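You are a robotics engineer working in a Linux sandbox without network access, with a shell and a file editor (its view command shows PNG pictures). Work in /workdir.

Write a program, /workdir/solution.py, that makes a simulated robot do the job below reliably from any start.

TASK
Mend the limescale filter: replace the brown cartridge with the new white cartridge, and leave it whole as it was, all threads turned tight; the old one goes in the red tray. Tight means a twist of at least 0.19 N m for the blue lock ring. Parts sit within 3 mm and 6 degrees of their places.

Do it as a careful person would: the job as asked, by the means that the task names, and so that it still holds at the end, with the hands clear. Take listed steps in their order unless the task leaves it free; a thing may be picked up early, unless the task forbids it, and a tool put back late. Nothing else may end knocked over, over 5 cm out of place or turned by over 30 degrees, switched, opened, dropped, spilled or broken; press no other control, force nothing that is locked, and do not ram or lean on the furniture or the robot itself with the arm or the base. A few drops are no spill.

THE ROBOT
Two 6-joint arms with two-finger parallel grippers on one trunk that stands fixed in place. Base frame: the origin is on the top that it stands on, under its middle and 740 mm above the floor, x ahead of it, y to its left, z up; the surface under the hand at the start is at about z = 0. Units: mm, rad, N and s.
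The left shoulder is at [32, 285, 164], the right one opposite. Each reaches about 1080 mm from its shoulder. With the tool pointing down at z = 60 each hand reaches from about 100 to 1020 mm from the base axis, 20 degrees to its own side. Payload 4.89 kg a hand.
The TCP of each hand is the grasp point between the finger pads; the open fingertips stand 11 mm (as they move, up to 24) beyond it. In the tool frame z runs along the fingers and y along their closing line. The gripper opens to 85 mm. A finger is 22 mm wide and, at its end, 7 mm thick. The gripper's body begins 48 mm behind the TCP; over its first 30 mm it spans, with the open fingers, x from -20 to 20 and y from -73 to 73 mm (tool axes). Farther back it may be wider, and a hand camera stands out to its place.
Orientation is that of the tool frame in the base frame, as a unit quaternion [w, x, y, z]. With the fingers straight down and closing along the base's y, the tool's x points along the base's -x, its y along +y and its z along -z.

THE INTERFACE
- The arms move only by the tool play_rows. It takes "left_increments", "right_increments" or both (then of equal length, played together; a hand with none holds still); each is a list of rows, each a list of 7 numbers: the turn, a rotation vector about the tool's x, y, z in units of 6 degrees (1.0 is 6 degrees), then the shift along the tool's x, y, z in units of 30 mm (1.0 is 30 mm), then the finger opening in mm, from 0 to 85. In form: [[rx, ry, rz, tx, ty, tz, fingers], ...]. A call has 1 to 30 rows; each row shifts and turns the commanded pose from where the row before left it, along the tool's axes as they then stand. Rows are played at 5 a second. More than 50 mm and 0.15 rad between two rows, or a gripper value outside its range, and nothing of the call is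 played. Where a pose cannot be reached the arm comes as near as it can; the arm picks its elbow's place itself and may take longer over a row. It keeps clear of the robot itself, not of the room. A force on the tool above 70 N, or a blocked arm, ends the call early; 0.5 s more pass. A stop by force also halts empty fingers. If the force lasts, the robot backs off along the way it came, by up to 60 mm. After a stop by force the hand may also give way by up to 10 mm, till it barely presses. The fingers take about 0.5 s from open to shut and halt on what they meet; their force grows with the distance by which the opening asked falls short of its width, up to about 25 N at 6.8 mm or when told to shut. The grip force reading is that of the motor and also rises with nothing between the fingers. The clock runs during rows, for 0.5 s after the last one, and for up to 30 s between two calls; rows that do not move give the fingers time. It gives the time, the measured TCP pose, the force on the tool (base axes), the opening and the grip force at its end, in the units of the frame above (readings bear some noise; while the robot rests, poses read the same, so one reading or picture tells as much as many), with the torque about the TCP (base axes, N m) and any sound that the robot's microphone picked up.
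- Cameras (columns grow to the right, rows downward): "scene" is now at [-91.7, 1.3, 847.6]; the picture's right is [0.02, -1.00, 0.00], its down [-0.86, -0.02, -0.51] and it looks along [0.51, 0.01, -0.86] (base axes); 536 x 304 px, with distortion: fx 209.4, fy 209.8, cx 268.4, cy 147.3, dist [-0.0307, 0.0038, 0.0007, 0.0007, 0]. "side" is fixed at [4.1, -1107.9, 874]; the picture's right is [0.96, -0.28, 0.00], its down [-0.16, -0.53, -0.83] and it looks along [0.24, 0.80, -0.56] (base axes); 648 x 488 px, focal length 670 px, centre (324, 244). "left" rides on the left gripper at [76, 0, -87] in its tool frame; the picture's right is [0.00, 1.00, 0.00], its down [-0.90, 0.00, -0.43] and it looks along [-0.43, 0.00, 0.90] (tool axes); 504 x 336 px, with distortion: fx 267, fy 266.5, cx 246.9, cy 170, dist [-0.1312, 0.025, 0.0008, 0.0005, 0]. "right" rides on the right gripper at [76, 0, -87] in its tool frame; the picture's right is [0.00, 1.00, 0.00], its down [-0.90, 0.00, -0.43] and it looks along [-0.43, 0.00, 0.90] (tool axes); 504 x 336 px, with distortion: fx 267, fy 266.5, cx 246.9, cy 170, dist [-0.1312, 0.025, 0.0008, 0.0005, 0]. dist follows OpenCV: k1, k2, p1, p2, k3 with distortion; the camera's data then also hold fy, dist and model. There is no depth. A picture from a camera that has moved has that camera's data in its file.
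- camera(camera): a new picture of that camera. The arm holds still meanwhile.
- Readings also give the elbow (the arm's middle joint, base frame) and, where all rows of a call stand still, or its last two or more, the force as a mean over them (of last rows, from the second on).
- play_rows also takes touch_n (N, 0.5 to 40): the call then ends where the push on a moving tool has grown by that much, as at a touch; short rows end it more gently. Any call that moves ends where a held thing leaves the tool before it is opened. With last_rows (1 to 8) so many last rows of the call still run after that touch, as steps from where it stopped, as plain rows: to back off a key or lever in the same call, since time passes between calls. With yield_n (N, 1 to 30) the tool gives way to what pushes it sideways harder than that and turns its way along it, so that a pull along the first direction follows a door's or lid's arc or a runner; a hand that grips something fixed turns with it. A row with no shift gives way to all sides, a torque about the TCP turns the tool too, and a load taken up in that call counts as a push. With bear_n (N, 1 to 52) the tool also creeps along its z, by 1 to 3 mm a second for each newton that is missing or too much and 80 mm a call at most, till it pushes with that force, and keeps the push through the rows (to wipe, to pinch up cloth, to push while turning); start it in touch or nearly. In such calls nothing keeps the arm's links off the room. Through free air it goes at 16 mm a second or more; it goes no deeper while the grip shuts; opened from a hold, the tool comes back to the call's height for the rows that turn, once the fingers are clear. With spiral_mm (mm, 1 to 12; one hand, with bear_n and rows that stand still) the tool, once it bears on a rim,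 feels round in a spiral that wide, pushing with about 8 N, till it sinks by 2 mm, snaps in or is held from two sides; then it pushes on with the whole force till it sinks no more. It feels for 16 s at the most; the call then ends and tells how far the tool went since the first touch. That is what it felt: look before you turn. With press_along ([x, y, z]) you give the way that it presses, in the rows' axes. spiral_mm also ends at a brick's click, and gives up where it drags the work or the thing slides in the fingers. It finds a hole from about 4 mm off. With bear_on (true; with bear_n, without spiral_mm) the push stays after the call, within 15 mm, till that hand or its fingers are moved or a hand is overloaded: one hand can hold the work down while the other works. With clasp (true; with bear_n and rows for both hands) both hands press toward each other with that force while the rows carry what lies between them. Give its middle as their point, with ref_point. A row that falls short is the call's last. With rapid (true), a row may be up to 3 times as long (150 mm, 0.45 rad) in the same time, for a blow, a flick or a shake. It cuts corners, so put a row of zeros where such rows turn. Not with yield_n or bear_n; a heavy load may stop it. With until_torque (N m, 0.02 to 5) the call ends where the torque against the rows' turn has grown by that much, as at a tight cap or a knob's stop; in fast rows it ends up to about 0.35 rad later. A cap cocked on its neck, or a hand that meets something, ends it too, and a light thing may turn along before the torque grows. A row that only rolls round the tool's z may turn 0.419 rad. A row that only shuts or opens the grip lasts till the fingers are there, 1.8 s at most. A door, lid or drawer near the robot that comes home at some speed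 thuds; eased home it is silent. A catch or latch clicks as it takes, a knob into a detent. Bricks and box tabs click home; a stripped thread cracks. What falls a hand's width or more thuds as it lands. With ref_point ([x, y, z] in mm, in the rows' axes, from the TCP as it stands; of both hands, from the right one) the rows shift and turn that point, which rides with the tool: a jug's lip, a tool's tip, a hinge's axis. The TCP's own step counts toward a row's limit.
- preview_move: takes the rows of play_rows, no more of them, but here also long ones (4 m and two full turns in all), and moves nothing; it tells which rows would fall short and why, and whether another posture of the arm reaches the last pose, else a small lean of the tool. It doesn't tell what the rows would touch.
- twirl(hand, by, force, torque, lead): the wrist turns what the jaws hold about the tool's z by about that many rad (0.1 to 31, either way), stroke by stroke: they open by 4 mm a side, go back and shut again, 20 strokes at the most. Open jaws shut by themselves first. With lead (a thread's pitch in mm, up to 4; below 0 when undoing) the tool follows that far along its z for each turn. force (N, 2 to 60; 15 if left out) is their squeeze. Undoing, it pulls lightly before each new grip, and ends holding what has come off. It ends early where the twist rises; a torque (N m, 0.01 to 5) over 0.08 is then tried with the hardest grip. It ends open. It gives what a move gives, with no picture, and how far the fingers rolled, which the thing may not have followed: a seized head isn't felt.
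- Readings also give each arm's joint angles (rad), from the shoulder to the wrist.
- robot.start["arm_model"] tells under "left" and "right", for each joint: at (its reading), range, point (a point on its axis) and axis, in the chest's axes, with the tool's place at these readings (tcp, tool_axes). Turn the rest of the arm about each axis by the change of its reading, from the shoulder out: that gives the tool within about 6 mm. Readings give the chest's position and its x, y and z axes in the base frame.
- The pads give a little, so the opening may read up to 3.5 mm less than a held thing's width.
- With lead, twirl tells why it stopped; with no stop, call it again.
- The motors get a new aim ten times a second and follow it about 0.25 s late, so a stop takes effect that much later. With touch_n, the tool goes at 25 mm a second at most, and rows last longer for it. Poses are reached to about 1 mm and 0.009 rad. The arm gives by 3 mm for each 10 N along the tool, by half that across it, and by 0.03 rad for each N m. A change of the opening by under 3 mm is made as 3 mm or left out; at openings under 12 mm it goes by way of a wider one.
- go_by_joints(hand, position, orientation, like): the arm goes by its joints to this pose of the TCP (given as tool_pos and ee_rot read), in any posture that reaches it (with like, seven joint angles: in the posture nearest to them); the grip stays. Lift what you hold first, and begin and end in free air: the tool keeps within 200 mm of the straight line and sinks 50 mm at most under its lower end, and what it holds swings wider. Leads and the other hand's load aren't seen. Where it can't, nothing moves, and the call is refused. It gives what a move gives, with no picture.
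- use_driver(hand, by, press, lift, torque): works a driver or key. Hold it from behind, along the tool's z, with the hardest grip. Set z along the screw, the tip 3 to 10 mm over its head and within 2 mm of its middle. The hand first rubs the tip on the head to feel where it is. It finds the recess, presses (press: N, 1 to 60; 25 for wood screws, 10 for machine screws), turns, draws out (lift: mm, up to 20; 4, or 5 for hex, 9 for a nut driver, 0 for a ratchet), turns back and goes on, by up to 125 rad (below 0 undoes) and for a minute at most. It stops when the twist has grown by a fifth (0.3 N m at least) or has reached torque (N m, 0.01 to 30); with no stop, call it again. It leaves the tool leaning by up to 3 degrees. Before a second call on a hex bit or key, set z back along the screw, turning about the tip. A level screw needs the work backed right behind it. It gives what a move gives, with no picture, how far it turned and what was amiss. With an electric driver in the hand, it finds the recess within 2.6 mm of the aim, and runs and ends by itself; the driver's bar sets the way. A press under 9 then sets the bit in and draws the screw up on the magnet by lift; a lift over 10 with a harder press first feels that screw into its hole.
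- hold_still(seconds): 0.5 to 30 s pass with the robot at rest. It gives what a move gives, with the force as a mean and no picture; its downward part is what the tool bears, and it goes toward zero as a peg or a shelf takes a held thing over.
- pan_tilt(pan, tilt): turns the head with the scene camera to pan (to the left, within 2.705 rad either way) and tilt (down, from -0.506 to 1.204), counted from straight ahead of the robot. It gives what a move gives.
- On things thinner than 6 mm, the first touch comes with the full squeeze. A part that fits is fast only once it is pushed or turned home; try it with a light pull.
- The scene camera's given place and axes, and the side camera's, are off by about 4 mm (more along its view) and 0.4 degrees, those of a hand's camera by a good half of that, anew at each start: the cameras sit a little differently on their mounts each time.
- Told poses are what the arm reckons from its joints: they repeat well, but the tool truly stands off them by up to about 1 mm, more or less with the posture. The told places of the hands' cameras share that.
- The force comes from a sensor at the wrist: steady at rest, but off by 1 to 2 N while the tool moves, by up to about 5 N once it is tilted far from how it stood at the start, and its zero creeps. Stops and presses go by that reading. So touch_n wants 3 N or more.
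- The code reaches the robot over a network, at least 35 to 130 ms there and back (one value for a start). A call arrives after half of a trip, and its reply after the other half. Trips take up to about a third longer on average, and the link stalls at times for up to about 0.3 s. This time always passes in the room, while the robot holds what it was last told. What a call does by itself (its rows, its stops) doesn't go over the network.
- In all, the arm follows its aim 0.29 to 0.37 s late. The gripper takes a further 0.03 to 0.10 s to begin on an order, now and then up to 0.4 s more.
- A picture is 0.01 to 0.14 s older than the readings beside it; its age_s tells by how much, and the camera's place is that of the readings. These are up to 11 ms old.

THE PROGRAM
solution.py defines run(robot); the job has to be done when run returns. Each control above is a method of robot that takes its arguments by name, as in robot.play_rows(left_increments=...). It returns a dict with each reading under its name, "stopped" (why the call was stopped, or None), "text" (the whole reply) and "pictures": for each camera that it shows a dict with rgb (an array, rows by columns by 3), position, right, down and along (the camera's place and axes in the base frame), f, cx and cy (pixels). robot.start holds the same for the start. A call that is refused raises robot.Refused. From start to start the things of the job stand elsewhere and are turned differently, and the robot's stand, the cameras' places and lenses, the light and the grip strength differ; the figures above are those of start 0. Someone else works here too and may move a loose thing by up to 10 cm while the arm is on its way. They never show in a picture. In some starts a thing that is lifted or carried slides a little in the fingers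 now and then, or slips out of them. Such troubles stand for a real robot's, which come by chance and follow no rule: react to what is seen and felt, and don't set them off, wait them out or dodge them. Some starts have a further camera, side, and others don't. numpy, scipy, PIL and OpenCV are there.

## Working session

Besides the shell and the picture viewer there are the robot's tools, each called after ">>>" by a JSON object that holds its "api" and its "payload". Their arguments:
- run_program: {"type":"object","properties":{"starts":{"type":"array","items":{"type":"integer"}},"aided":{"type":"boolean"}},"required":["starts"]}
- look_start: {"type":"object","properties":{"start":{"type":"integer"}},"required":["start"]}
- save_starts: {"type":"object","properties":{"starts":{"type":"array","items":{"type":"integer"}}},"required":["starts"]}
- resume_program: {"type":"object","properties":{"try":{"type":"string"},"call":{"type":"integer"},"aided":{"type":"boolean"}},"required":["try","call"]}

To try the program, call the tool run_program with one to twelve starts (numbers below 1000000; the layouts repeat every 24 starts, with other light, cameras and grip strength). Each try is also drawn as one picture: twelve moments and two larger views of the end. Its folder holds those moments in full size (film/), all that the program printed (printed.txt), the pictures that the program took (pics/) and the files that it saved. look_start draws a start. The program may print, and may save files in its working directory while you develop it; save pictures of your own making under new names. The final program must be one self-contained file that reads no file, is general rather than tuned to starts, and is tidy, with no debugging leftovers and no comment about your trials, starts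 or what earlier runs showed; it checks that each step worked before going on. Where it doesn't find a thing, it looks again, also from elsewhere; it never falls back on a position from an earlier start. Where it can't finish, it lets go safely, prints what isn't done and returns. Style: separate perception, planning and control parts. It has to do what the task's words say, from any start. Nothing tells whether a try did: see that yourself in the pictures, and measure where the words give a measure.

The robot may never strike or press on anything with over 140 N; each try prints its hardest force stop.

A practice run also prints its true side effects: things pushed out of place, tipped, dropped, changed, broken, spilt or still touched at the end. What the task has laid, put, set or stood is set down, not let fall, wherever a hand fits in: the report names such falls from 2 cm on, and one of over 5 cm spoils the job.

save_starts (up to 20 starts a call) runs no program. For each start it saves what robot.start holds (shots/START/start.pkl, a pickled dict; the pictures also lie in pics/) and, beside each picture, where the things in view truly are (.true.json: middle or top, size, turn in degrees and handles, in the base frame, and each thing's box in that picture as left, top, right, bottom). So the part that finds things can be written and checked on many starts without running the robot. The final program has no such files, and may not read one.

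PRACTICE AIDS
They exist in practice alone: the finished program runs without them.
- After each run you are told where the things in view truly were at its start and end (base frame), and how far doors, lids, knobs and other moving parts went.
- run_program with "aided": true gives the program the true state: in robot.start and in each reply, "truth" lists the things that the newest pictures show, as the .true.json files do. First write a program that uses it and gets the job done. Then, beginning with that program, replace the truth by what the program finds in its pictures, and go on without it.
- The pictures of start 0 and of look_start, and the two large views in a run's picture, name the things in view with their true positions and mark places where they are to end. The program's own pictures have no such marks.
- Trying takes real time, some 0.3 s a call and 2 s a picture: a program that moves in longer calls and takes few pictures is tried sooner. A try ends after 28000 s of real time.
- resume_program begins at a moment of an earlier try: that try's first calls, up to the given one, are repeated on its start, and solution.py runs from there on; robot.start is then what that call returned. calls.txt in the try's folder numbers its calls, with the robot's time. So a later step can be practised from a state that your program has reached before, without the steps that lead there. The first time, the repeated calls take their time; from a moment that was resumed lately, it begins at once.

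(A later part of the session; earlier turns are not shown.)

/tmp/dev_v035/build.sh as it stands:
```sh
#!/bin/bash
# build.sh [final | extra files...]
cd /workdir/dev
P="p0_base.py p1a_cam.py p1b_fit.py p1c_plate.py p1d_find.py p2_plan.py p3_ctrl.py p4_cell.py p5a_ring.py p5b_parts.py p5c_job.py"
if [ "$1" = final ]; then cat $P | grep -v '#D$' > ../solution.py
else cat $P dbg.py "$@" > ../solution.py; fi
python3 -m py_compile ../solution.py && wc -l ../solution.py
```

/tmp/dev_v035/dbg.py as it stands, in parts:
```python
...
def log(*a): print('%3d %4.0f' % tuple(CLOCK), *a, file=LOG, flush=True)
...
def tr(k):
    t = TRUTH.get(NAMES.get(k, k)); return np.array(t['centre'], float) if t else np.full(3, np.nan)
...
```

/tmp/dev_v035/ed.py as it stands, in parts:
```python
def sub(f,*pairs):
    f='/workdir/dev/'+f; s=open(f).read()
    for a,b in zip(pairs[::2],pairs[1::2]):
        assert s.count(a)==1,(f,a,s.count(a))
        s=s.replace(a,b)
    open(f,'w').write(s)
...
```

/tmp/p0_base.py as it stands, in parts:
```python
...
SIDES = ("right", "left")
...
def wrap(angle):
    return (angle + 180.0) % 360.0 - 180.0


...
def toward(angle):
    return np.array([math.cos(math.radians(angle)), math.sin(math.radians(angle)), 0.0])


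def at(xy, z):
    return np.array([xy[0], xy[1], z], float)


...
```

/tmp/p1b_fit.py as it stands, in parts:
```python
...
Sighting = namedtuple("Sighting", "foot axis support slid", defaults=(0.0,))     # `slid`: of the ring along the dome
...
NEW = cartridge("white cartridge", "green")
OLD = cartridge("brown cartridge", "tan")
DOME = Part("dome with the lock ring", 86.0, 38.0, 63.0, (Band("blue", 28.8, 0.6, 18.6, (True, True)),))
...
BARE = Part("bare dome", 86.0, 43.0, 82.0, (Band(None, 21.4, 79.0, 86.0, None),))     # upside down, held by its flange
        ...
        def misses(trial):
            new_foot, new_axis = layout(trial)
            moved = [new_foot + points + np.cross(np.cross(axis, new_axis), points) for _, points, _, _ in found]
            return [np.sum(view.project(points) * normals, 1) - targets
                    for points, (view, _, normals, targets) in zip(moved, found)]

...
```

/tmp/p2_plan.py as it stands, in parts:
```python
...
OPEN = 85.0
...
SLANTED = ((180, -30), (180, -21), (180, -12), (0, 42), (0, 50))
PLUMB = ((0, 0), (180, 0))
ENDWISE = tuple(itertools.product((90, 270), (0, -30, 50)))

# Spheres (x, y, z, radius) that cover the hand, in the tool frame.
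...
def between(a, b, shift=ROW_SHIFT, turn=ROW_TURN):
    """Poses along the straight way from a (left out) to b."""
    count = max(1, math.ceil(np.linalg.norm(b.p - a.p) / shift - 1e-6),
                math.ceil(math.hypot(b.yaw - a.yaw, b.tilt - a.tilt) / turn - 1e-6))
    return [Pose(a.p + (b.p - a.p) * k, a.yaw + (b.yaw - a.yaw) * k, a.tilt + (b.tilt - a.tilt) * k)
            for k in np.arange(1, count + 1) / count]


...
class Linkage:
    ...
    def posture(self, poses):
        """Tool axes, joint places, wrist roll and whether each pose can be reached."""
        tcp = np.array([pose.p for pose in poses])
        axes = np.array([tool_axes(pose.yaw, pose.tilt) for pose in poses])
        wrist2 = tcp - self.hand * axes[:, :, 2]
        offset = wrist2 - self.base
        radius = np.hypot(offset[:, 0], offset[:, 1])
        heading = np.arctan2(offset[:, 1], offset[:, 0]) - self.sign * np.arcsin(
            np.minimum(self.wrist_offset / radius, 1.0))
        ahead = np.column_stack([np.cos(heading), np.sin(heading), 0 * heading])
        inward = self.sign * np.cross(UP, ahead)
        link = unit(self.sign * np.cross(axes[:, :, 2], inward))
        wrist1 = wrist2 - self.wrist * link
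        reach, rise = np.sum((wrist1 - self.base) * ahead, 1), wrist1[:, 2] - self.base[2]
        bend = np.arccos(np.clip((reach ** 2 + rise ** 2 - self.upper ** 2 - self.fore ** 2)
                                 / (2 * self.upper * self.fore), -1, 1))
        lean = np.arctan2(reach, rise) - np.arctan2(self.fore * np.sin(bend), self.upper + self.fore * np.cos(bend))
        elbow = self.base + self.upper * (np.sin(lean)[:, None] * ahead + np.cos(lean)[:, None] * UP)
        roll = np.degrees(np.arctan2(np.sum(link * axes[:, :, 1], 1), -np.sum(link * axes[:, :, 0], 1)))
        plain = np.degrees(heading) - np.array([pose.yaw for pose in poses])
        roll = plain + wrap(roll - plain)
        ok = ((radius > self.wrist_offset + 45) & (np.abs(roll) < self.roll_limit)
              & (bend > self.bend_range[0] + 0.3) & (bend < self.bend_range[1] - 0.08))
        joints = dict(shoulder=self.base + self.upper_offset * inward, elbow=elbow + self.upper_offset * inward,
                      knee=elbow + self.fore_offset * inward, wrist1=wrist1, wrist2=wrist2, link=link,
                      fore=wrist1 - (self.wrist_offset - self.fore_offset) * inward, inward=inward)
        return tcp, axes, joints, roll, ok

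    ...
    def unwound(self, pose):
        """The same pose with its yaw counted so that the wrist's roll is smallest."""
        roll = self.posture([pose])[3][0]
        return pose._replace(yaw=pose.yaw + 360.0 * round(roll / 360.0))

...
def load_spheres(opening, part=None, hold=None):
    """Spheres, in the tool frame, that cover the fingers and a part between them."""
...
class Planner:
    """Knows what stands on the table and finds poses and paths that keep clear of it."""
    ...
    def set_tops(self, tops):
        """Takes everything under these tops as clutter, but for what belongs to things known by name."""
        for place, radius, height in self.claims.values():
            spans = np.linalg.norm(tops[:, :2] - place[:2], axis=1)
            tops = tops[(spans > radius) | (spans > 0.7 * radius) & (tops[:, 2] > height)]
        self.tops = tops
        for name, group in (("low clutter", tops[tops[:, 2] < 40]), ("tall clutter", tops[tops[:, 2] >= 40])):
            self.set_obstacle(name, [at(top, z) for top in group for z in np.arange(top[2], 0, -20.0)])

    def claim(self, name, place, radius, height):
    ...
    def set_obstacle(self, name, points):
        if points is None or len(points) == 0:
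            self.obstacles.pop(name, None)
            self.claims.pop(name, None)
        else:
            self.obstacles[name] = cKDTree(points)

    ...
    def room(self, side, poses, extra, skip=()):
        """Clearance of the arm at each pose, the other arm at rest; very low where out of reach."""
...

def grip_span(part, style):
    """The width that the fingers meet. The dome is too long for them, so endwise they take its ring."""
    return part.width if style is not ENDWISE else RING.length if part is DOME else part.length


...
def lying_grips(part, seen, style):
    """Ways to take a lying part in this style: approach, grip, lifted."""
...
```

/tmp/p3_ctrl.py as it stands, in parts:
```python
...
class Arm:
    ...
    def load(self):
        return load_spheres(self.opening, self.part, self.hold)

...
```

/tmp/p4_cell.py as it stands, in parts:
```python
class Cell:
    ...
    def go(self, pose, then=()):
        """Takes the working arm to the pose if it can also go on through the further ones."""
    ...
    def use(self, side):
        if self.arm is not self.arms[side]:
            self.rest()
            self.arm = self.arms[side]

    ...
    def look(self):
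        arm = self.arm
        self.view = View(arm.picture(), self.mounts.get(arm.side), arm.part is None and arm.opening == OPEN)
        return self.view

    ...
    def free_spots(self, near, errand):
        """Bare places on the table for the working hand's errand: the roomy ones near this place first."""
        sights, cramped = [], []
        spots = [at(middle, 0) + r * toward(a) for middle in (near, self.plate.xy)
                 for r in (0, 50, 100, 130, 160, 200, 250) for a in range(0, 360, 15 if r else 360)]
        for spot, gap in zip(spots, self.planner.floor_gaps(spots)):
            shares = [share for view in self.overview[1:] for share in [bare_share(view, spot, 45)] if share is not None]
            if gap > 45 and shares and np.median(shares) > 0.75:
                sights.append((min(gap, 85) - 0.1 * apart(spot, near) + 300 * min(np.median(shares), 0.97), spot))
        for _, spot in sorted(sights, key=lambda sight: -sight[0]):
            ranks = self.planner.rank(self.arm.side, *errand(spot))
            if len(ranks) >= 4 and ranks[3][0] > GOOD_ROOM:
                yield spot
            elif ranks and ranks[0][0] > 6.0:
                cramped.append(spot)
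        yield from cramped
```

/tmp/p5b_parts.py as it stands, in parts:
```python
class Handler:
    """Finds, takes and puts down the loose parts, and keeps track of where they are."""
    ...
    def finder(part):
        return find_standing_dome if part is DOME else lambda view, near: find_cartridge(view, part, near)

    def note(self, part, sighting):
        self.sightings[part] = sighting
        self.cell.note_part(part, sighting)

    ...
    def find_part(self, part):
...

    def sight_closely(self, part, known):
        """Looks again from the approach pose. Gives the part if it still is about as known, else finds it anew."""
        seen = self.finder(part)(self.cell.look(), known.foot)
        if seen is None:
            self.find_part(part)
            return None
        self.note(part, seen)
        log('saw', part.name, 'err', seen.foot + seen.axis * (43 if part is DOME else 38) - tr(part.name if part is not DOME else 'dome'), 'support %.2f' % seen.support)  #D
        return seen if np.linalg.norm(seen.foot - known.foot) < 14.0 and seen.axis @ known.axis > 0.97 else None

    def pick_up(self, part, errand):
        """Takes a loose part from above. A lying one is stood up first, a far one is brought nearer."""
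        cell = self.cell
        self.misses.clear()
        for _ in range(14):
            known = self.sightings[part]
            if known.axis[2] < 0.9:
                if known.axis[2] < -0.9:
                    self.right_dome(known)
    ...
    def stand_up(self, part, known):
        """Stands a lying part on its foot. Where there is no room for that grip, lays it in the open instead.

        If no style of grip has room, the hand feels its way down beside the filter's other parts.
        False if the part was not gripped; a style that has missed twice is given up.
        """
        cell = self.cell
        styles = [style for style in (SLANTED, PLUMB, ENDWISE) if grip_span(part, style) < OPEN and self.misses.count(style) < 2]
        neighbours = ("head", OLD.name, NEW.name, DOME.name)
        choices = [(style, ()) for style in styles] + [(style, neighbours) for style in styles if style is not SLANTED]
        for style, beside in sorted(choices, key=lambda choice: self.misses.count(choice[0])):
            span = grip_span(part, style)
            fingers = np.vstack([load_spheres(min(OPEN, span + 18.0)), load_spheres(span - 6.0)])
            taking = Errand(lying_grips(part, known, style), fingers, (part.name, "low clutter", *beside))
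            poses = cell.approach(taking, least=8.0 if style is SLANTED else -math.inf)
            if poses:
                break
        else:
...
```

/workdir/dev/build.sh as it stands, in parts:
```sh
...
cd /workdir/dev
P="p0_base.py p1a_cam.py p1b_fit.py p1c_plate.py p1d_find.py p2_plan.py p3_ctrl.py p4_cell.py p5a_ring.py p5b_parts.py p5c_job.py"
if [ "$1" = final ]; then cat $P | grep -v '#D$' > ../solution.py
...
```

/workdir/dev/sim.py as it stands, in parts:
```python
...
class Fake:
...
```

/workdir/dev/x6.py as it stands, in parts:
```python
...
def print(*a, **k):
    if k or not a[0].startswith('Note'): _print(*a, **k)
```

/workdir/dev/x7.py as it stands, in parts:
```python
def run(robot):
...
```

>>> {"api": "resume_program", "payload": {"try": "039_start166", "call": 523}}

```text
start 166: the program ran to its end; ended at 755 s after 9 calls; force stops 0; side effects: scale cartridge is still touched; picture: runs/040_start166/film.png
truly, at the start (base frame, mm): limescale filter head middle [212.0, 85.0, 29.0], turned -134.0 degrees; white cartridge middle [196.0, 276.0, 46.0], turned -175.0 degrees; clear filter dome middle [212.0, 85.0, 85.0], turned -134.0 degrees; blue lock ring middle [212.0, 85.0, 52.0], turned -134.0 degrees; brown cartridge middle [212.0, 85.0, 80.0], turned -134.0 degrees; scale scrap top [251.0, -166.0, 4.0], turned -94.0 degrees; blue pyjama top middle [499.0, 468.0, 23.0], its own corners (two of the hem, then the upper outer ends) [[410.0, 448.0, 2.0], [480.0, 389.0, 15.0], [554.0, 380.0, 11.0], [464.0, 569.0, 1.0]], the middle of its top edge [606.0, 434.0, 14.0], 24% lying open; limescale filter leaflet middle [527.0, -317.0, 133.0], turned -84.0 degrees
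truly, at the end (base frame, mm): limescale filter head middle [212.0, 85.0, 29.0], turned -134.0 degrees; white cartridge middle [456.0, 23.0, 89.0], turned 150.0 degrees; clear filter dome middle [335.0, 15.0, 43.0], turned -131.0 degrees; blue lock ring middle [336.0, 14.0, 10.0], turned -71.0 degrees; brown cartridge middle [221.0, -180.0, 18.0], turned 166.0 degrees; scale scrap top [251.0, -166.0, 4.0], turned -94.0 degrees; red tray middle [251.0, -166.0, 15.0], turned -94.0 degrees; limescale filter leaflet middle [527.0, -317.0, 133.0], turned -84.0 degrees; cartridge stand middle [224.0, 271.0, 10.0], turned -114.0 degrees
Pose(p=array([446.6,   6. , 103.8]), yaw=60.526139293026176, tilt=-11.950673925936782) [0.553, 0.264, 0.0, 2.005, 2.449, 1.468, -0.492] True
150 76 16 True [-66. -72. -83.] [-0.89, -0.94, -0.97]
    right hand would fall short: row 16 (row 16: the arm would meet the robot's body; short by 3.0 mm and 0.052 rad; no clear posture reaches the last pose from here; it does with the tool turned by [0.052, -0.035, 0.262] rad about the base axes)
150 68 15 True [-72. -78. -88.] [-0.83, -0.88, -0.93]
    every row is in reach
150 60 15 True [-77. -83. -91.] [-0.76, -0.82, -0.87]
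    every row is in reach
120 76 14 True [-33. -29. -24.] [-0.74, -0.8, -0.85]
    every row is in reach
90 76 12 False [-18. -14. -10.] [-0.49, -0.54, -0.58]
    right hand would fall short: row 12 (row 12: joint 3 at its end (1 is at the shoulder); short by 6.0 mm and 0.07 rad; no clear posture reaches the last pose from here; it does with the tool turned by [0.0, -0.122, 0.506] rad about the base axes)
60 76 11 False [-8. -5. -3.] [-0.22, -0.23, -0.23]
    right hand would fall short: row 10, 11 (row 10: joint 3 at its end (1 is at the shoulder); short by 8.0 mm and 0.105 rad; no clear posture reaches the last pose from here)
0 76 14 True [11. 10.  8.] [0.36, 0.43, 0.49]
    every row is in reach
-30 76 16 True [23. 21. 18.] [0.64, 0.71, 0.78]
    every row is in reach
-60 76 19 True [45. 48. 53.] [0.85, 0.91, 0.95]
    every row is in reach
```

```bash
cd /workdir/dev; python3 - <<'E'
from ed import *
sub('p2_plan.py',
'''        ok = ((radius > self.wrist_offset + 45) & (np.abs(roll) < self.roll_limit)
''','''        wrist_free = np.abs(np.sum(axes[:, :, 2] * inward, 1)) < 0.94
        ok = (wrist_free & (radius > self.wrist_offset + 45) & (np.abs(roll) < self.roll_limit)
''',
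'''        for name, group in (("low clutter", tops[tops[:, 2] < 40]), ("tall clutter", tops[tops[:, 2] >= 40])):
            self.set_obstacle(name, [at(top, z) for top in group for z in np.arange(top[2], 0, -20.0)])
''','''        for name, low, high in (("low clutter", 0, 40), ("clutter", 40, 70), ("tall clutter", 70, math.inf)):
            self.set_obstacle(name, [at(top, z) for top in tops if low <= top[2] < high for z in np.arange(top[2], 0, -20.0)])
''')
sub('p4_cell.py','''                cramped.append(spot)
        yield from cramped
''','''                cramped.append((sum(merit for merit, _ in ranks), spot))
        yield from (spot for _, spot in sorted(cramped, key=lambda choice: -choice[0]))
''')
E
cd ..; cat > /tmp/cov2.py <<'E'
exec(open('/workdir/dev/t_rank0.py').read())
start=pickle.load(open('/workdir/shots/14/start.pkl','rb')); pl=Planner(start)
ENDWISE=tuple(itertools.product((90,270),(0,-30,25,50,65)))
PLUMB=PLUMB+((0,-30),(180,30),(180,55),(0,25),(0,62))
def best(xy,yaw,part=NEW):
    a=toward(yaw); s=Sighting(at(xy,14.)-38*a,a,1.); R=[]
    for style in (SLANTED,PLUMB,ENDWISE):
        span=grip_span(part,style); f=np.vstack([load_spheres(min(OPEN, span + 18.0)), load_spheres(span - 6.0)])
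        for side in SIDES:
            for w in lying_grips(part,s,style):
                R.append((int(pl.room(side,[pl.links[side].unwound(p) for p in w],f).min()),side[0],int(wrap(w[1].yaw-yaw)),int(w[1].tilt)))
    return sorted(R)[::-1][:4]
for name,c,r,angs in (('trunk',np.zeros(3),64,(0,-30,-60,-90,-120)),('base',pl.links['right'].base,89,(-90,-60,-30,0,30,60,90,120))):
    for a in angs: print(name,a,best(c+r*toward(a),a+90))
E
python3 /tmp/cov2.py; grep -h "truth white" runs/038_start146/log.txt | tail -1;  grep -h "truth clear" runs/038_start147/log.txt | tail -1
```

```text
trunk 0 [(4, 'r', -90, 65), (4, 'l', -90, 65), (-7, 'r', -90, 50), (-7, 'l', -90, 50)]
trunk -30 [(-7, 'r', -90, 65), (-7, 'r', -90, 50), (-7, 'l', -90, 65), (-7, 'l', -90, 50)]
trunk -60 [(3, 'l', -90, 65), (2, 'l', 90, -30), (2, 'l', -90, 50), (-21, 'r', -90, 25)]
trunk -90 [(1, 'l', -90, 50), (-14, 'l', -90, 25), (-33, 'r', 90, 0), (-33, 'r', -180, -12)]
trunk -120 [(-21, 'r', -90, 25), (-21, 'l', -90, 25), (-22, 'r', 0, 50), (-22, 'l', 0, 50)]
base -90 [(0, 'r', -90, 65), (-2, 'r', -90, 50), (-46, 'r', 0, 62), (-121, 'l', -90, -30)]
base -60 [(0, 'r', -90, 65), (-2, 'r', -90, 50), (-46, 'r', 0, 62), (-46, 'l', 0, 50)]
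base -30 [(0, 'r', -90, 65), (-2, 'r', -90, 50), (-44, 'l', 0, 50), (-46, 'r', 0, 62)]
base 0 [(0, 'r', -90, 65), (-2, 'r', -90, 50), (-21, 'l', 90, -30), (-44, 'l', 0, 50)]
base 30 [(0, 'r', -90, 65), (-2, 'r', -90, 50), (-5, 'l', -90, 65), (-7, 'l', -90, 50)]
base 60 [(0, 'r', -90, 65), (-2, 'r', -90, 50), (-5, 'l', -90, 65), (-7, 'l', -90, 50)]
base 90 [(-2, 'r', -90, 50), (-8, 'l', 90, -30), (-32, 'r', -90, 65), (-45, 'l', -90, 25)]
base 120 [(-8, 'l', 90, -30), (-27, 'r', -90, 50), (-27, 'l', -90, 50), (-45, 'l', -90, 25)]
347  534       truth white cartridge [155.0, 382.0, 14.0] yaw -52.0 tilt 90
581  816       truth clear filter dome [78.0, 62.0, 27.0] yaw 44.0 tilt 90
```

```bash
cd /workdir/dev; python3 - <<'E'
from ed import *
between('p5b_parts.py','    def sight_closely(','    def pick_up(','''    def sight_closely(self, part, known):
        """Looks again, from the approach pose or else from elsewhere. Gives the part if it still is about as known."""
        cell, arm = self.cell, self.cell.arm
        approach, seen = arm.pose, self.finder(part)(cell.look(), known.foot)
        if seen is None:
            self.find_part(part)
            cell.use(arm.side)
        else:
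            self.note(part, seen)
        seen = self.sightings[part]
        log('saw', part.name, 'err', seen.foot + seen.axis * (43 if part is DOME else 38) - tr(part.name if part is not DOME else 'dome'), 'support %.2f' % seen.support)  #D
        as_known = np.linalg.norm(seen.foot - known.foot) < 14.0 and seen.axis @ known.axis > 0.95
        return seen if as_known and (arm.pose is approach or cell.go(approach)) else None

''')
sub('p5b_parts.py',
'''        styles = [style for style in (SLANTED, PLUMB, ENDWISE) if grip_span(part, style) < OPEN and self.misses.count(style) < 2]
        neighbours = ("head", OLD.name, NEW.name, DOME.name)
''','''        styles = [style for style in grip_styles(part) if self.misses.count(style) < 2]
        neighbours = ("head", "clutter", OLD.name, NEW.name, DOME.name)
''','''the hand feels its way down beside the filter's other parts.''','''the hand feels its way down beside the low things round it.''')
sub('p2_plan.py',
'''PLUMB = ((0, 0), (180, 0))
ENDWISE = tuple(itertools.product((90, 270), (0, -30, 50)))
''','''PLUMB = ((0, 0), (180, 0), (0, 25))
ENDWISE = tuple(itertools.product((90, 270), (0, -30, 25, 50, 60)))
BACKWARD = ((0, -30), (180, 30), (180, 50))
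''','''def grip_span(part, style):''','''def grip_styles(part):
    """The styles of grip that suit a lying part, the handier first."""
    return (SLANTED, PLUMB) + {BARE: (), DOME: (ENDWISE,)}.get(part, (ENDWISE, BACKWARD))


def grip_span(part, style):''')
E
sed -n 60,118p p0_base.py; ./sm.sh 0 80 0.25
```

```text
    return math.degrees(math.atan2(v[1], v[0]))


def toward(angle):
    return np.array([math.cos(math.radians(angle)), math.sin(math.radians(angle)), 0.0])


def at(xy, z):
    return np.array([xy[0], xy[1], z], float)


def apart(a, b):
    """Level distance between two places."""
    return math.hypot(a[0] - b[0], a[1] - b[1])


def tool_axes(yaw, tilt):
    """Rotation matrix whose columns are the tool's x, y and z in the base frame."""
    out, c, s = toward(yaw), math.cos(math.radians(tilt)), math.sin(math.radians(tilt))
    return np.column_stack([s * UP - c * out, toward(yaw + 90.0), -c * UP - s * out])


def shifted(pose, by):
    return pose._replace(p=pose.p + by)


def raised(pose, z):
    return pose._replace(p=at(pose.p, z))


def held_at(hold):
    """A held part's foot and axis in the tool frame."""
    axes = tool_axes(0.0, hold.tilt) @ Rotation.from_euler("z", hold.roll, degrees=True).as_matrix()
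    return axes.T @ (-hold.ahead, 0.0, -hold.grip), axes.T @ UP


def swung(hold, angle):
    """The hold after the part has swung by this angle about the ends of the finger pads."""
    pivot = np.array([0.0, 0.0, 12.0])
    ahead, _, grip = tool_axes(0.0, hold.tilt + angle) @ -pivot + tool_axes(0.0, hold.tilt) @ pivot
    return Hold(hold.ahead + ahead, hold.grip + grip, hold.tilt + angle)


def holding_pose(hold, foot, yaw):
    """The tool's pose that stands a held part upright on this place."""
    return Pose(foot + hold.ahead * toward(yaw) + hold.grip * UP, yaw, hold.tilt)


def hold_of(pose, foot, axis):
    """The hold that fingers shut at this pose have on a part."""
    roll = 90.0 * (abs(toward(pose.yaw + 90.0) @ axis) > 0.7)
    axes = tool_axes(pose.yaw, pose.tilt) @ Rotation.from_euler("z", -roll, degrees=True).as_matrix()
    tilt = math.degrees(math.atan2(axes[:, 0] @ axis, -axes[:, 2] @ axis))
    ahead, _, grip = tool_axes(0.0, tilt) @ axes.T @ (pose.p - foot)
    return Hold(ahead, grip, tilt, roll)


def drawn_back(pose, by):
    return shifted(pose, -by * tool_axes(pose.yaw, pose.tilt)[:, 2])
33 BAD L21 head [199. 11.] -51 tray [ 308. -185.]['slip dome [116. 72.] lying 67', 'moved dome [ 76. 103.]', 'slip brown [190. -95.] lying 116'] ['Stopped: the dome could not be picked up. 
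37 BAD L3 head [ 342. -113.] 73 tray [ 237. -299.]['slip dome [307. -12.] lying -180'] ['Stopped: no hand gets at the lying bare dome. 
bad 2
49 BAD L0 head [ 248. -122.] -144 tray [ 213. -287.]['slip brown [ 102. -286.] lying -95'] ['Stopped: no hand gets at the lying brown cartridge. 
bad 1
```

```bash
cd /workdir/dev; tail -25 sim.py | cut -c1-200; OMP_NUM_THREADS=1 python3 sim.py 33 34 0.25 0.002 v | tail -50 | cut -c1-150
```

```text
def bare_share(view,xy,radius):
    if not view.shows([at(xy,0)+radius*toward(a) for a in range(0,360,90)]).all(): return None
    return float(R.solid.query(xy[:2])[0]>radius)
if __name__=='__main__':
    lo,hi,ps,pm=int(sys.argv[1]),int(sys.argv[2]),float(sys.argv[3]),float(sys.argv[4]); verbose=len(sys.argv)>5
    import builtins; bad=0
    if verbose:
        for cls,names in ((Handler,'pick_up stand_up put_on_table put_on_head put_in_tray draw_out recover find_part set_down'),(Cell,'use survey')):
            for n in names.split():
                def w(f,n):
                    def g(self,*a,**k):
                        builtins.print(R.calls,n,[getattr(x,'name',x if isinstance(x,(str,np.ndarray)) else '') for x in a],k); return f(self,*a,**k)
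                    return g
                setattr(cls,n,w(getattr(cls,n),n))
    for seed in range(lo,hi):
        try: R=Fake(seed,ps,pm,verbose)
        except RuntimeError: continue
        R.seen=(None,); out=[]; print=lambda *a:out.append(' '.join(map(str,a))); t=time.time()
        try: run(R)
        except Exception: out.append(traceback.format_exc()[-700:])
        print=builtins.print
        ok=out[-1:]==['Done.'] and apart(R.parts[NEW][0],R.head)<1 and apart(R.parts[DOME][0],R.head)<1 and apart(R.parts[OLD][0],R.tray)<50 and R.ring<1
        bad+=not ok
        print(seed,'ok ' if ok else 'BAD','%d calls %.0fs cpu %.0fs'%(R.calls,R.t,time.time()-t),'L%d leaf'%R.k,'in ring' in R.events,*R.leaf_gap,*([] if ok and not verbose else [R.desc,R.events,out])
    print('bad',bad)
825 put_on_table [''] {'lying': True}
825 set_down [array([359.,  11.,   0.]), ''] {'lying': True, 'slack': 4.5}
831 find_part ['dome with the lock ring'] {}
831 use ['left'] {}
834 use ['left'] {}
836 use ['left'] {}
845 stand_up ['dome with the lock ring', ''] {}
845 use ['left'] {}
852 find_part ['dome with the lock ring'] {}
852 use ['left'] {}
855 use ['left'] {}
857 use ['left'] {}
866 stand_up ['dome with the lock ring', ''] {}
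866 use ['left'] {}
872 put_on_table [''] {'lying': True}
872 set_down [array([359.,  11.,   0.]), ''] {'lying': True, 'slack': 4.5}
878 find_part ['dome with the lock ring'] {}
878 use ['left'] {}
881 use ['left'] {}
883 use ['left'] {}
892 stand_up ['dome with the lock ring', ''] {}
892 use ['left'] {}
899 find_part ['dome with the lock ring'] {}
899 use ['left'] {}
902 use ['left'] {}
904 use ['left'] {}
913 stand_up ['dome with the lock ring', ''] {}
913 use ['left'] {}
919 put_on_table [''] {'lying': True}
919 set_down [array([359.,  11.,   0.]), ''] {'lying': True, 'slack': 4.5}
925 find_part ['dome with the lock ring'] {}
925 use ['left'] {}
928 use ['left'] {}
930 use ['left'] {}
939 stand_up ['dome with the lock ring', ''] {}
939 use ['left'] {}
946 find_part ['dome with the lock ring'] {}
946 use ['left'] {}
949 use ['left'] {}
951 use ['left'] {}
960 stand_up ['dome with the lock ring', ''] {}
960 use ['left'] {}
966 put_on_table [''] {'lying': True}
966 set_down [array([359.,  11.,   0.]), ''] {'lying': True, 'slack': 4.5}
972 find_part ['dome with the lock ring'] {}
972 use ['left'] {}
975 use ['left'] {}
977 use ['left'] {}
33 BAD 989 calls 1353s cpu 21s L21 leaf False 52 243 left 3 [374. -36.  62.] -105 60 L21 head [199.  11.] -51 tray [ 308. -185.] new [312. 285.] up ['
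bad 1
```

```bash
cd /workdir/dev; sed -n 60,150p sim.py | cut -c1-220; OMP_NUM_THREADS=1 python3 sim.py 33 34 0.25 0.002 v | grep -v " use \[" | sed -n '/slip dome/,$p' | cut -c1-120 | sed -n 18,50p
```

```text
    def reply(s,stopped=None,text=''):
        d=dict(stopped=stopped,text=text,time=s.t); s.calls+=1
        if s.calls>3000: raise RuntimeError('endless')
        for side,a in s.arm.items():
            x,y,z,w=Rotation.from_matrix(a['A']).as_quat(); tq=.45*(a['held']=='ring' and s.ring<=0 and s.closing)
            d.update({side+'_ee_rot':[w,x,y,z],side+'_tool_pos':a['p'].copy(),side+'_force':[0,0,0],side+'_wrist_torque':[0,0,tq],side+'_opening':a['w']})
        return d
    closing=False; slid=0.
    def support(s,foot): return SEAT_Z if apart(foot,s.head)<3 else TRAY_FLOOR if apart(foot,s.tray)<50 else 0.
    def lowest(s,part,f,a):
        r=part.width/2*math.sqrt(max(0,1-a[2]**2)); return min(f[2],(f+a*part.length)[2])-r
    def play_rows(s,touch_n=None,until_torque=None,**k):
        side='left' if 'left_increments' in k else 'right'; a=s.arm[side]; rows=k[side+'_increments']
        if s.moves and len(rows)>5 and s.calls>100 and s.r.random()<s.p_move: s.disturb()
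        slip_at=s.r.integers(len(rows)) if s.slips and (not os.environ.get('ONLY') or a['held'] and a['held'][0] is DOME) and len(rows)>2 and not touch_n and s.r.random()<s.p_slip else -1
        for i,row in enumerate(rows):
            s.t+=.2; p0,A0=a['p'],a['A']
            assert np.linalg.norm(row[3:6])*30<50.1 and np.linalg.norm(row[:3])*6<8.6,row
            a['p']=p0+A0@(np.array(row[3:6])*30); a['A']=A0@Rotation.from_rotvec(np.radians(np.array(row[:3])*6)).as_matrix()
            h=a['held']
            q=Pose(a['p'],bearing(a['A'][:,1])-90,math.degrees(math.atan2(a['A'][2,0],-a['A'][2,2]))); sp=np.concatenate(s.links[side].spheres([q],load_spheres(a['w']))[:3],1)[0]
            g=s.leaf.query(sp[:,:3])[0]-sp[:,3]
            if g.min()<s.leaf_gap[0]: s.leaf_gap=(round(g.min()),s.calls,side,int(g.argmin()),q.p,round(q.yaw),round(q.tilt))
            if h=='ring':
                d=wrap(bearing(a['A'][:,1])-bearing(A0[:,1])); s.ring=min(1080,max(0,s.ring+d)); s.closing|=d<-1
            elif h:
                part,f,ax=h; f,ax=a['p']+a['A']@f,a['A']@ax; s.parts[part]=(f,ax); low=s.lowest(part,f,ax)-s.support(f)
                if touch_n and low<0 and a['p'][2]<p0[2]:
                    a['p']=a['p']-low*UP; s.parts[part]=(f-low*UP,ax); return s.reply('touch')
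                if i==slip_at and low>5:
                    s.slips-=1; q=s.near(f,*((150,330) if FAR and s.r.random()<.7 else (0,60)),30,100,part); s.parts[part]=s.lying(part,q) if s.r.random()<.7 else (at(q,19.2),-UP) if part is DOME and s.r.random()<.6 else
                    if part is DOME and s.parts[part][1][2]<-.9 and s.r.random()<.8:
                        if s.r.random()<.6: b=unit(toward(s.r.uniform(0,360))+s.r.choice([.2,.5,2])*UP); s.parts[BARE]=(at(q,8+18*(1-b[2])),b)
                        else: b=toward(s.r.uniform(0,360)); s.parts[BARE]=(at(s.near(q,90,250,40,110,None),20.5)-43*b,b)
                    a['held']=None; a['w']=row[6]; s.say('slip',part.name[:5],q,'lying %.0f'%bearing(s.parts[part][1]) if s.parts[part][1][2]<.9 else 'up'); return s.reply('left the tool')
            if h and row[6]>a['w']:
                if h!='ring':
                    part=h[0]; f,ax=s.parts[part]
                    if ax[2]>.95: s.parts[part]=(at(f,s.support(f)),UP)
                    else:
                        m=f+ax*part.length/2; b=unit(ax*(1,1,0))
                        if part is DOME: b=unit(b-DOME_DROOP*UP); s.parts[part]=(at(f+9.6*ax,28.8)-9.6*b,b)
                        else: s.parts[part]=(at(m,part.width/2)-part.length/2*b,b)
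                    if part is BARE and apart(f,s.parts[DOME][0])<8: del s.parts[BARE]; s.say('in ring')
                a['held']=None
            if not a['held']:
                if row[6]<a['w']:
                    if abs(row[6]-49)<.1 and apart(a['p'],s.head)<12: a['held']='ring'; a['w']=57.; continue
                    for part in list(s.parts):
                        f,ax=s.parts[part]; end=abs(ax@a['A'][:,1])>.7; w=(18 if part is DOME else part.length) if end else part.width
                        d=a['p']-f; al=d@ax
                        if ax[2]<-.9: w,al=58,5
                        if part is BARE: al=min(al,85) if al>60 else -1
                        if abs(row[6]-(w-9))<.1 and 0<al<part.length and np.linalg.norm(d-al*ax)<(50 if w==18 else 25):
                            a['held']=(part,a['A'].T@(f-a['p']),a['A'].T@ax); a['w']=w-1; break
                if not a['held']: a['w']=row[6]
        s.t+=.5
        return s.reply()
    def disturb(s):
        held=[a['held'] for a in s.arm.values() if a['held']]
        if any(a['p'][2]<130 for a in s.arm.values()): return
        names=['tray','head']+[p for p in s.parts if apart(s.parts[p][0],s.head)>1 and apart(s.parts[p][0],s.tray)>60 and not any(h[0] is p for h in held if h!='ring')]
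        n=names[s.r.integers(len(names))]; s.moves-=1
        if n in('tray','head'):
            old=getattr(s,n); q=s.near(old,40,100,80,165,n)
            if q is None: return
            for p,(f,a) in s.parts.items():
                if apart(f,old)<50 and f[2]<45: s.parts[p]=(f+at(q-old,0),a)
            setattr(s,n,q)
        else:
            f,a=s.parts[n]; q=s.near(f,40,100,30,115,n); s.parts[n]=(at(q,f[2] if a[2]<.9 else 0),a)
        s.say('moved',getattr(n,'name',n)[:5],q)
    def preview_move(s,**k): return dict(text='')
    def hold_still(s,seconds): s.t+=seconds; return s.reply()
    def pan_tilt(s,**k): return s.reply()
    def camera(s,camera):
        s.calls+=1; a=s.arm.get(camera) or s.arm['left']; ax=M@a['A'].T
        pic=dict(rgb=np.zeros((336,504,3),np.uint8),f=267,cx=247,cy=170,position=a['p']+a['A']@(76,0,-87),right=ax[0],down=ax[1],along=ax[2])
        return dict(pictures={camera:pic})
def sees(view,pts): return view.shows(pts).all() and view.place[2]<620
def f_part(view,part,near,reach=170):
    f,a=R.parts[part]
    if any(x['held'] and x['held'][0] is part for x in R.arm.values()): return None
    return Sighting(f,a,.8) if apart(f,near)<reach and sees(view,[f,f+a*part.length]) else None
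find_cartridge=f_part
def find_ring(view,near,reach=170):
    s=f_part(view,DOME,near,reach+12); return s and s._replace(foot=s.foot+9.6*s.axis)
def fit_dome(views,ring): return Sighting(*R.parts[DOME],.8,R.slid*(abs(ring.axis[2])<.9))
def find_bare_dome(views,near,head,reach):
    f,a=R.parts.get(BARE,(at(R.parts[DOME][0],0),UP)); s=Sighting(f,a,.4)
    return (s if R.r.random()<.5 else end_for_end(BARE,s)) if np.abs(f+43*a-near)[:2].max()<reach else None
```

```bash
cd /workdir/dev; cat > /tmp/s33.py <<'E'
import sys; sys.argv=['sim']
src0=open('/workdir/dev/sim.py').read().split("if __name__")[0]; exec(src0)
_g=Handler.grip
def g(self,part,pose,s,span=None):
    r=_g(self,part,pose,s,span); print(R.calls,part.name[:5],r,pose.p,round(pose.yaw),pose.tilt,span,s.foot,s.axis*10,np.array(self.cell.arm.hold)); return r
Handler.grip=g
R=Fake(33,.25,.002,True); R.seen=(None,); run(R)
E
OMP_NUM_THREADS=1 python3 /tmp/s33.py | head -16
```

```text
174 dome  True [199.  11. 105.] 15 0.0 None [199.  11.  42.] [ 0.  0. 10.] [ 0. 63.  0.  0.]
      * 175 slip dome  [116.  72.] lying 67
Note: the dome with the lock ring slipped out of the fingers; fetching it.
      * 193 moved dome  [ 76. 103.]
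203 brown True [199.  11. 100.] -30 0.0 None [199.  11.  42.] [ 0.  0. 10.] [-0. 58. -0.  0.]
      * 206 slip brown [190. -95.] lying 116
Note: the brown cartridge slipped out of the fingers; fetching it.
223 brown True [190. -95.  26.] -64 0 28.0 [ 207. -129.   14.] [-4.  9.  0.] [12. 38. 90.  0.]
238 brown True [347.  32.  29.] -60 -30 28.0 [378. -22.  14.] [-5.  9.  0.] [14. 62. 60.  0.]
253 brown True [378. -22.  58.] -105 0.0 None [378. -22.   0.] [ 0.  0. 10.] [ 0. 58. -0.  0.]
272 white True [312. 285.  66.] -120 0.0 None [312. 285.   8.] [ 0.  0. 10.] [ 0. 58. -0.  0.]
288 dome  True [ 96. 151.  29.] -113 0 38.0 [ 76. 103.  30.] [ 4.  9. -1.] [ 7. 51. 99.  0.]
316 dome  False [377.  42.  27.] 60 42 38.0 [334. -33.  30.] [ 5.  9. -1.] [ 7. 51. 99.  0.]
335 dome  True [373.  36.  25.] 60 0 38.0 [334. -33.  30.] [ 5.  9. -1.] [ -7.  79. -99.   0.]
363 dome  False [363.  18.  27.] 60 42 38.0 [320. -57.  30.] [ 5.  9. -1.] [ -7.  79. -99.   0.]
382 dome  True [359.  11.  25.] 60 0 38.0 [320. -57.  30.] [ 5.  9. -1.] [ -7.  79. -99.   0.]
```

```bash
cd /workdir/dev; sed -i 's/0<al<part.length and/0<al<part.length+5 and/' sim.py; sed -i 's/^LEFT = .*/LEFT = {DOME: 2, NEW: 3, OLD: 1}/' x6.py; ./build.sh x6.py; python3 lint.py | tail; mkdir -p v036b_parts; cp p*.py v036b_parts/
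```

```text
2349 ../solution.py
undefined set()
unused ['__getattr__']
attrs {'append'}
long [2290, 2296, 2343]
```

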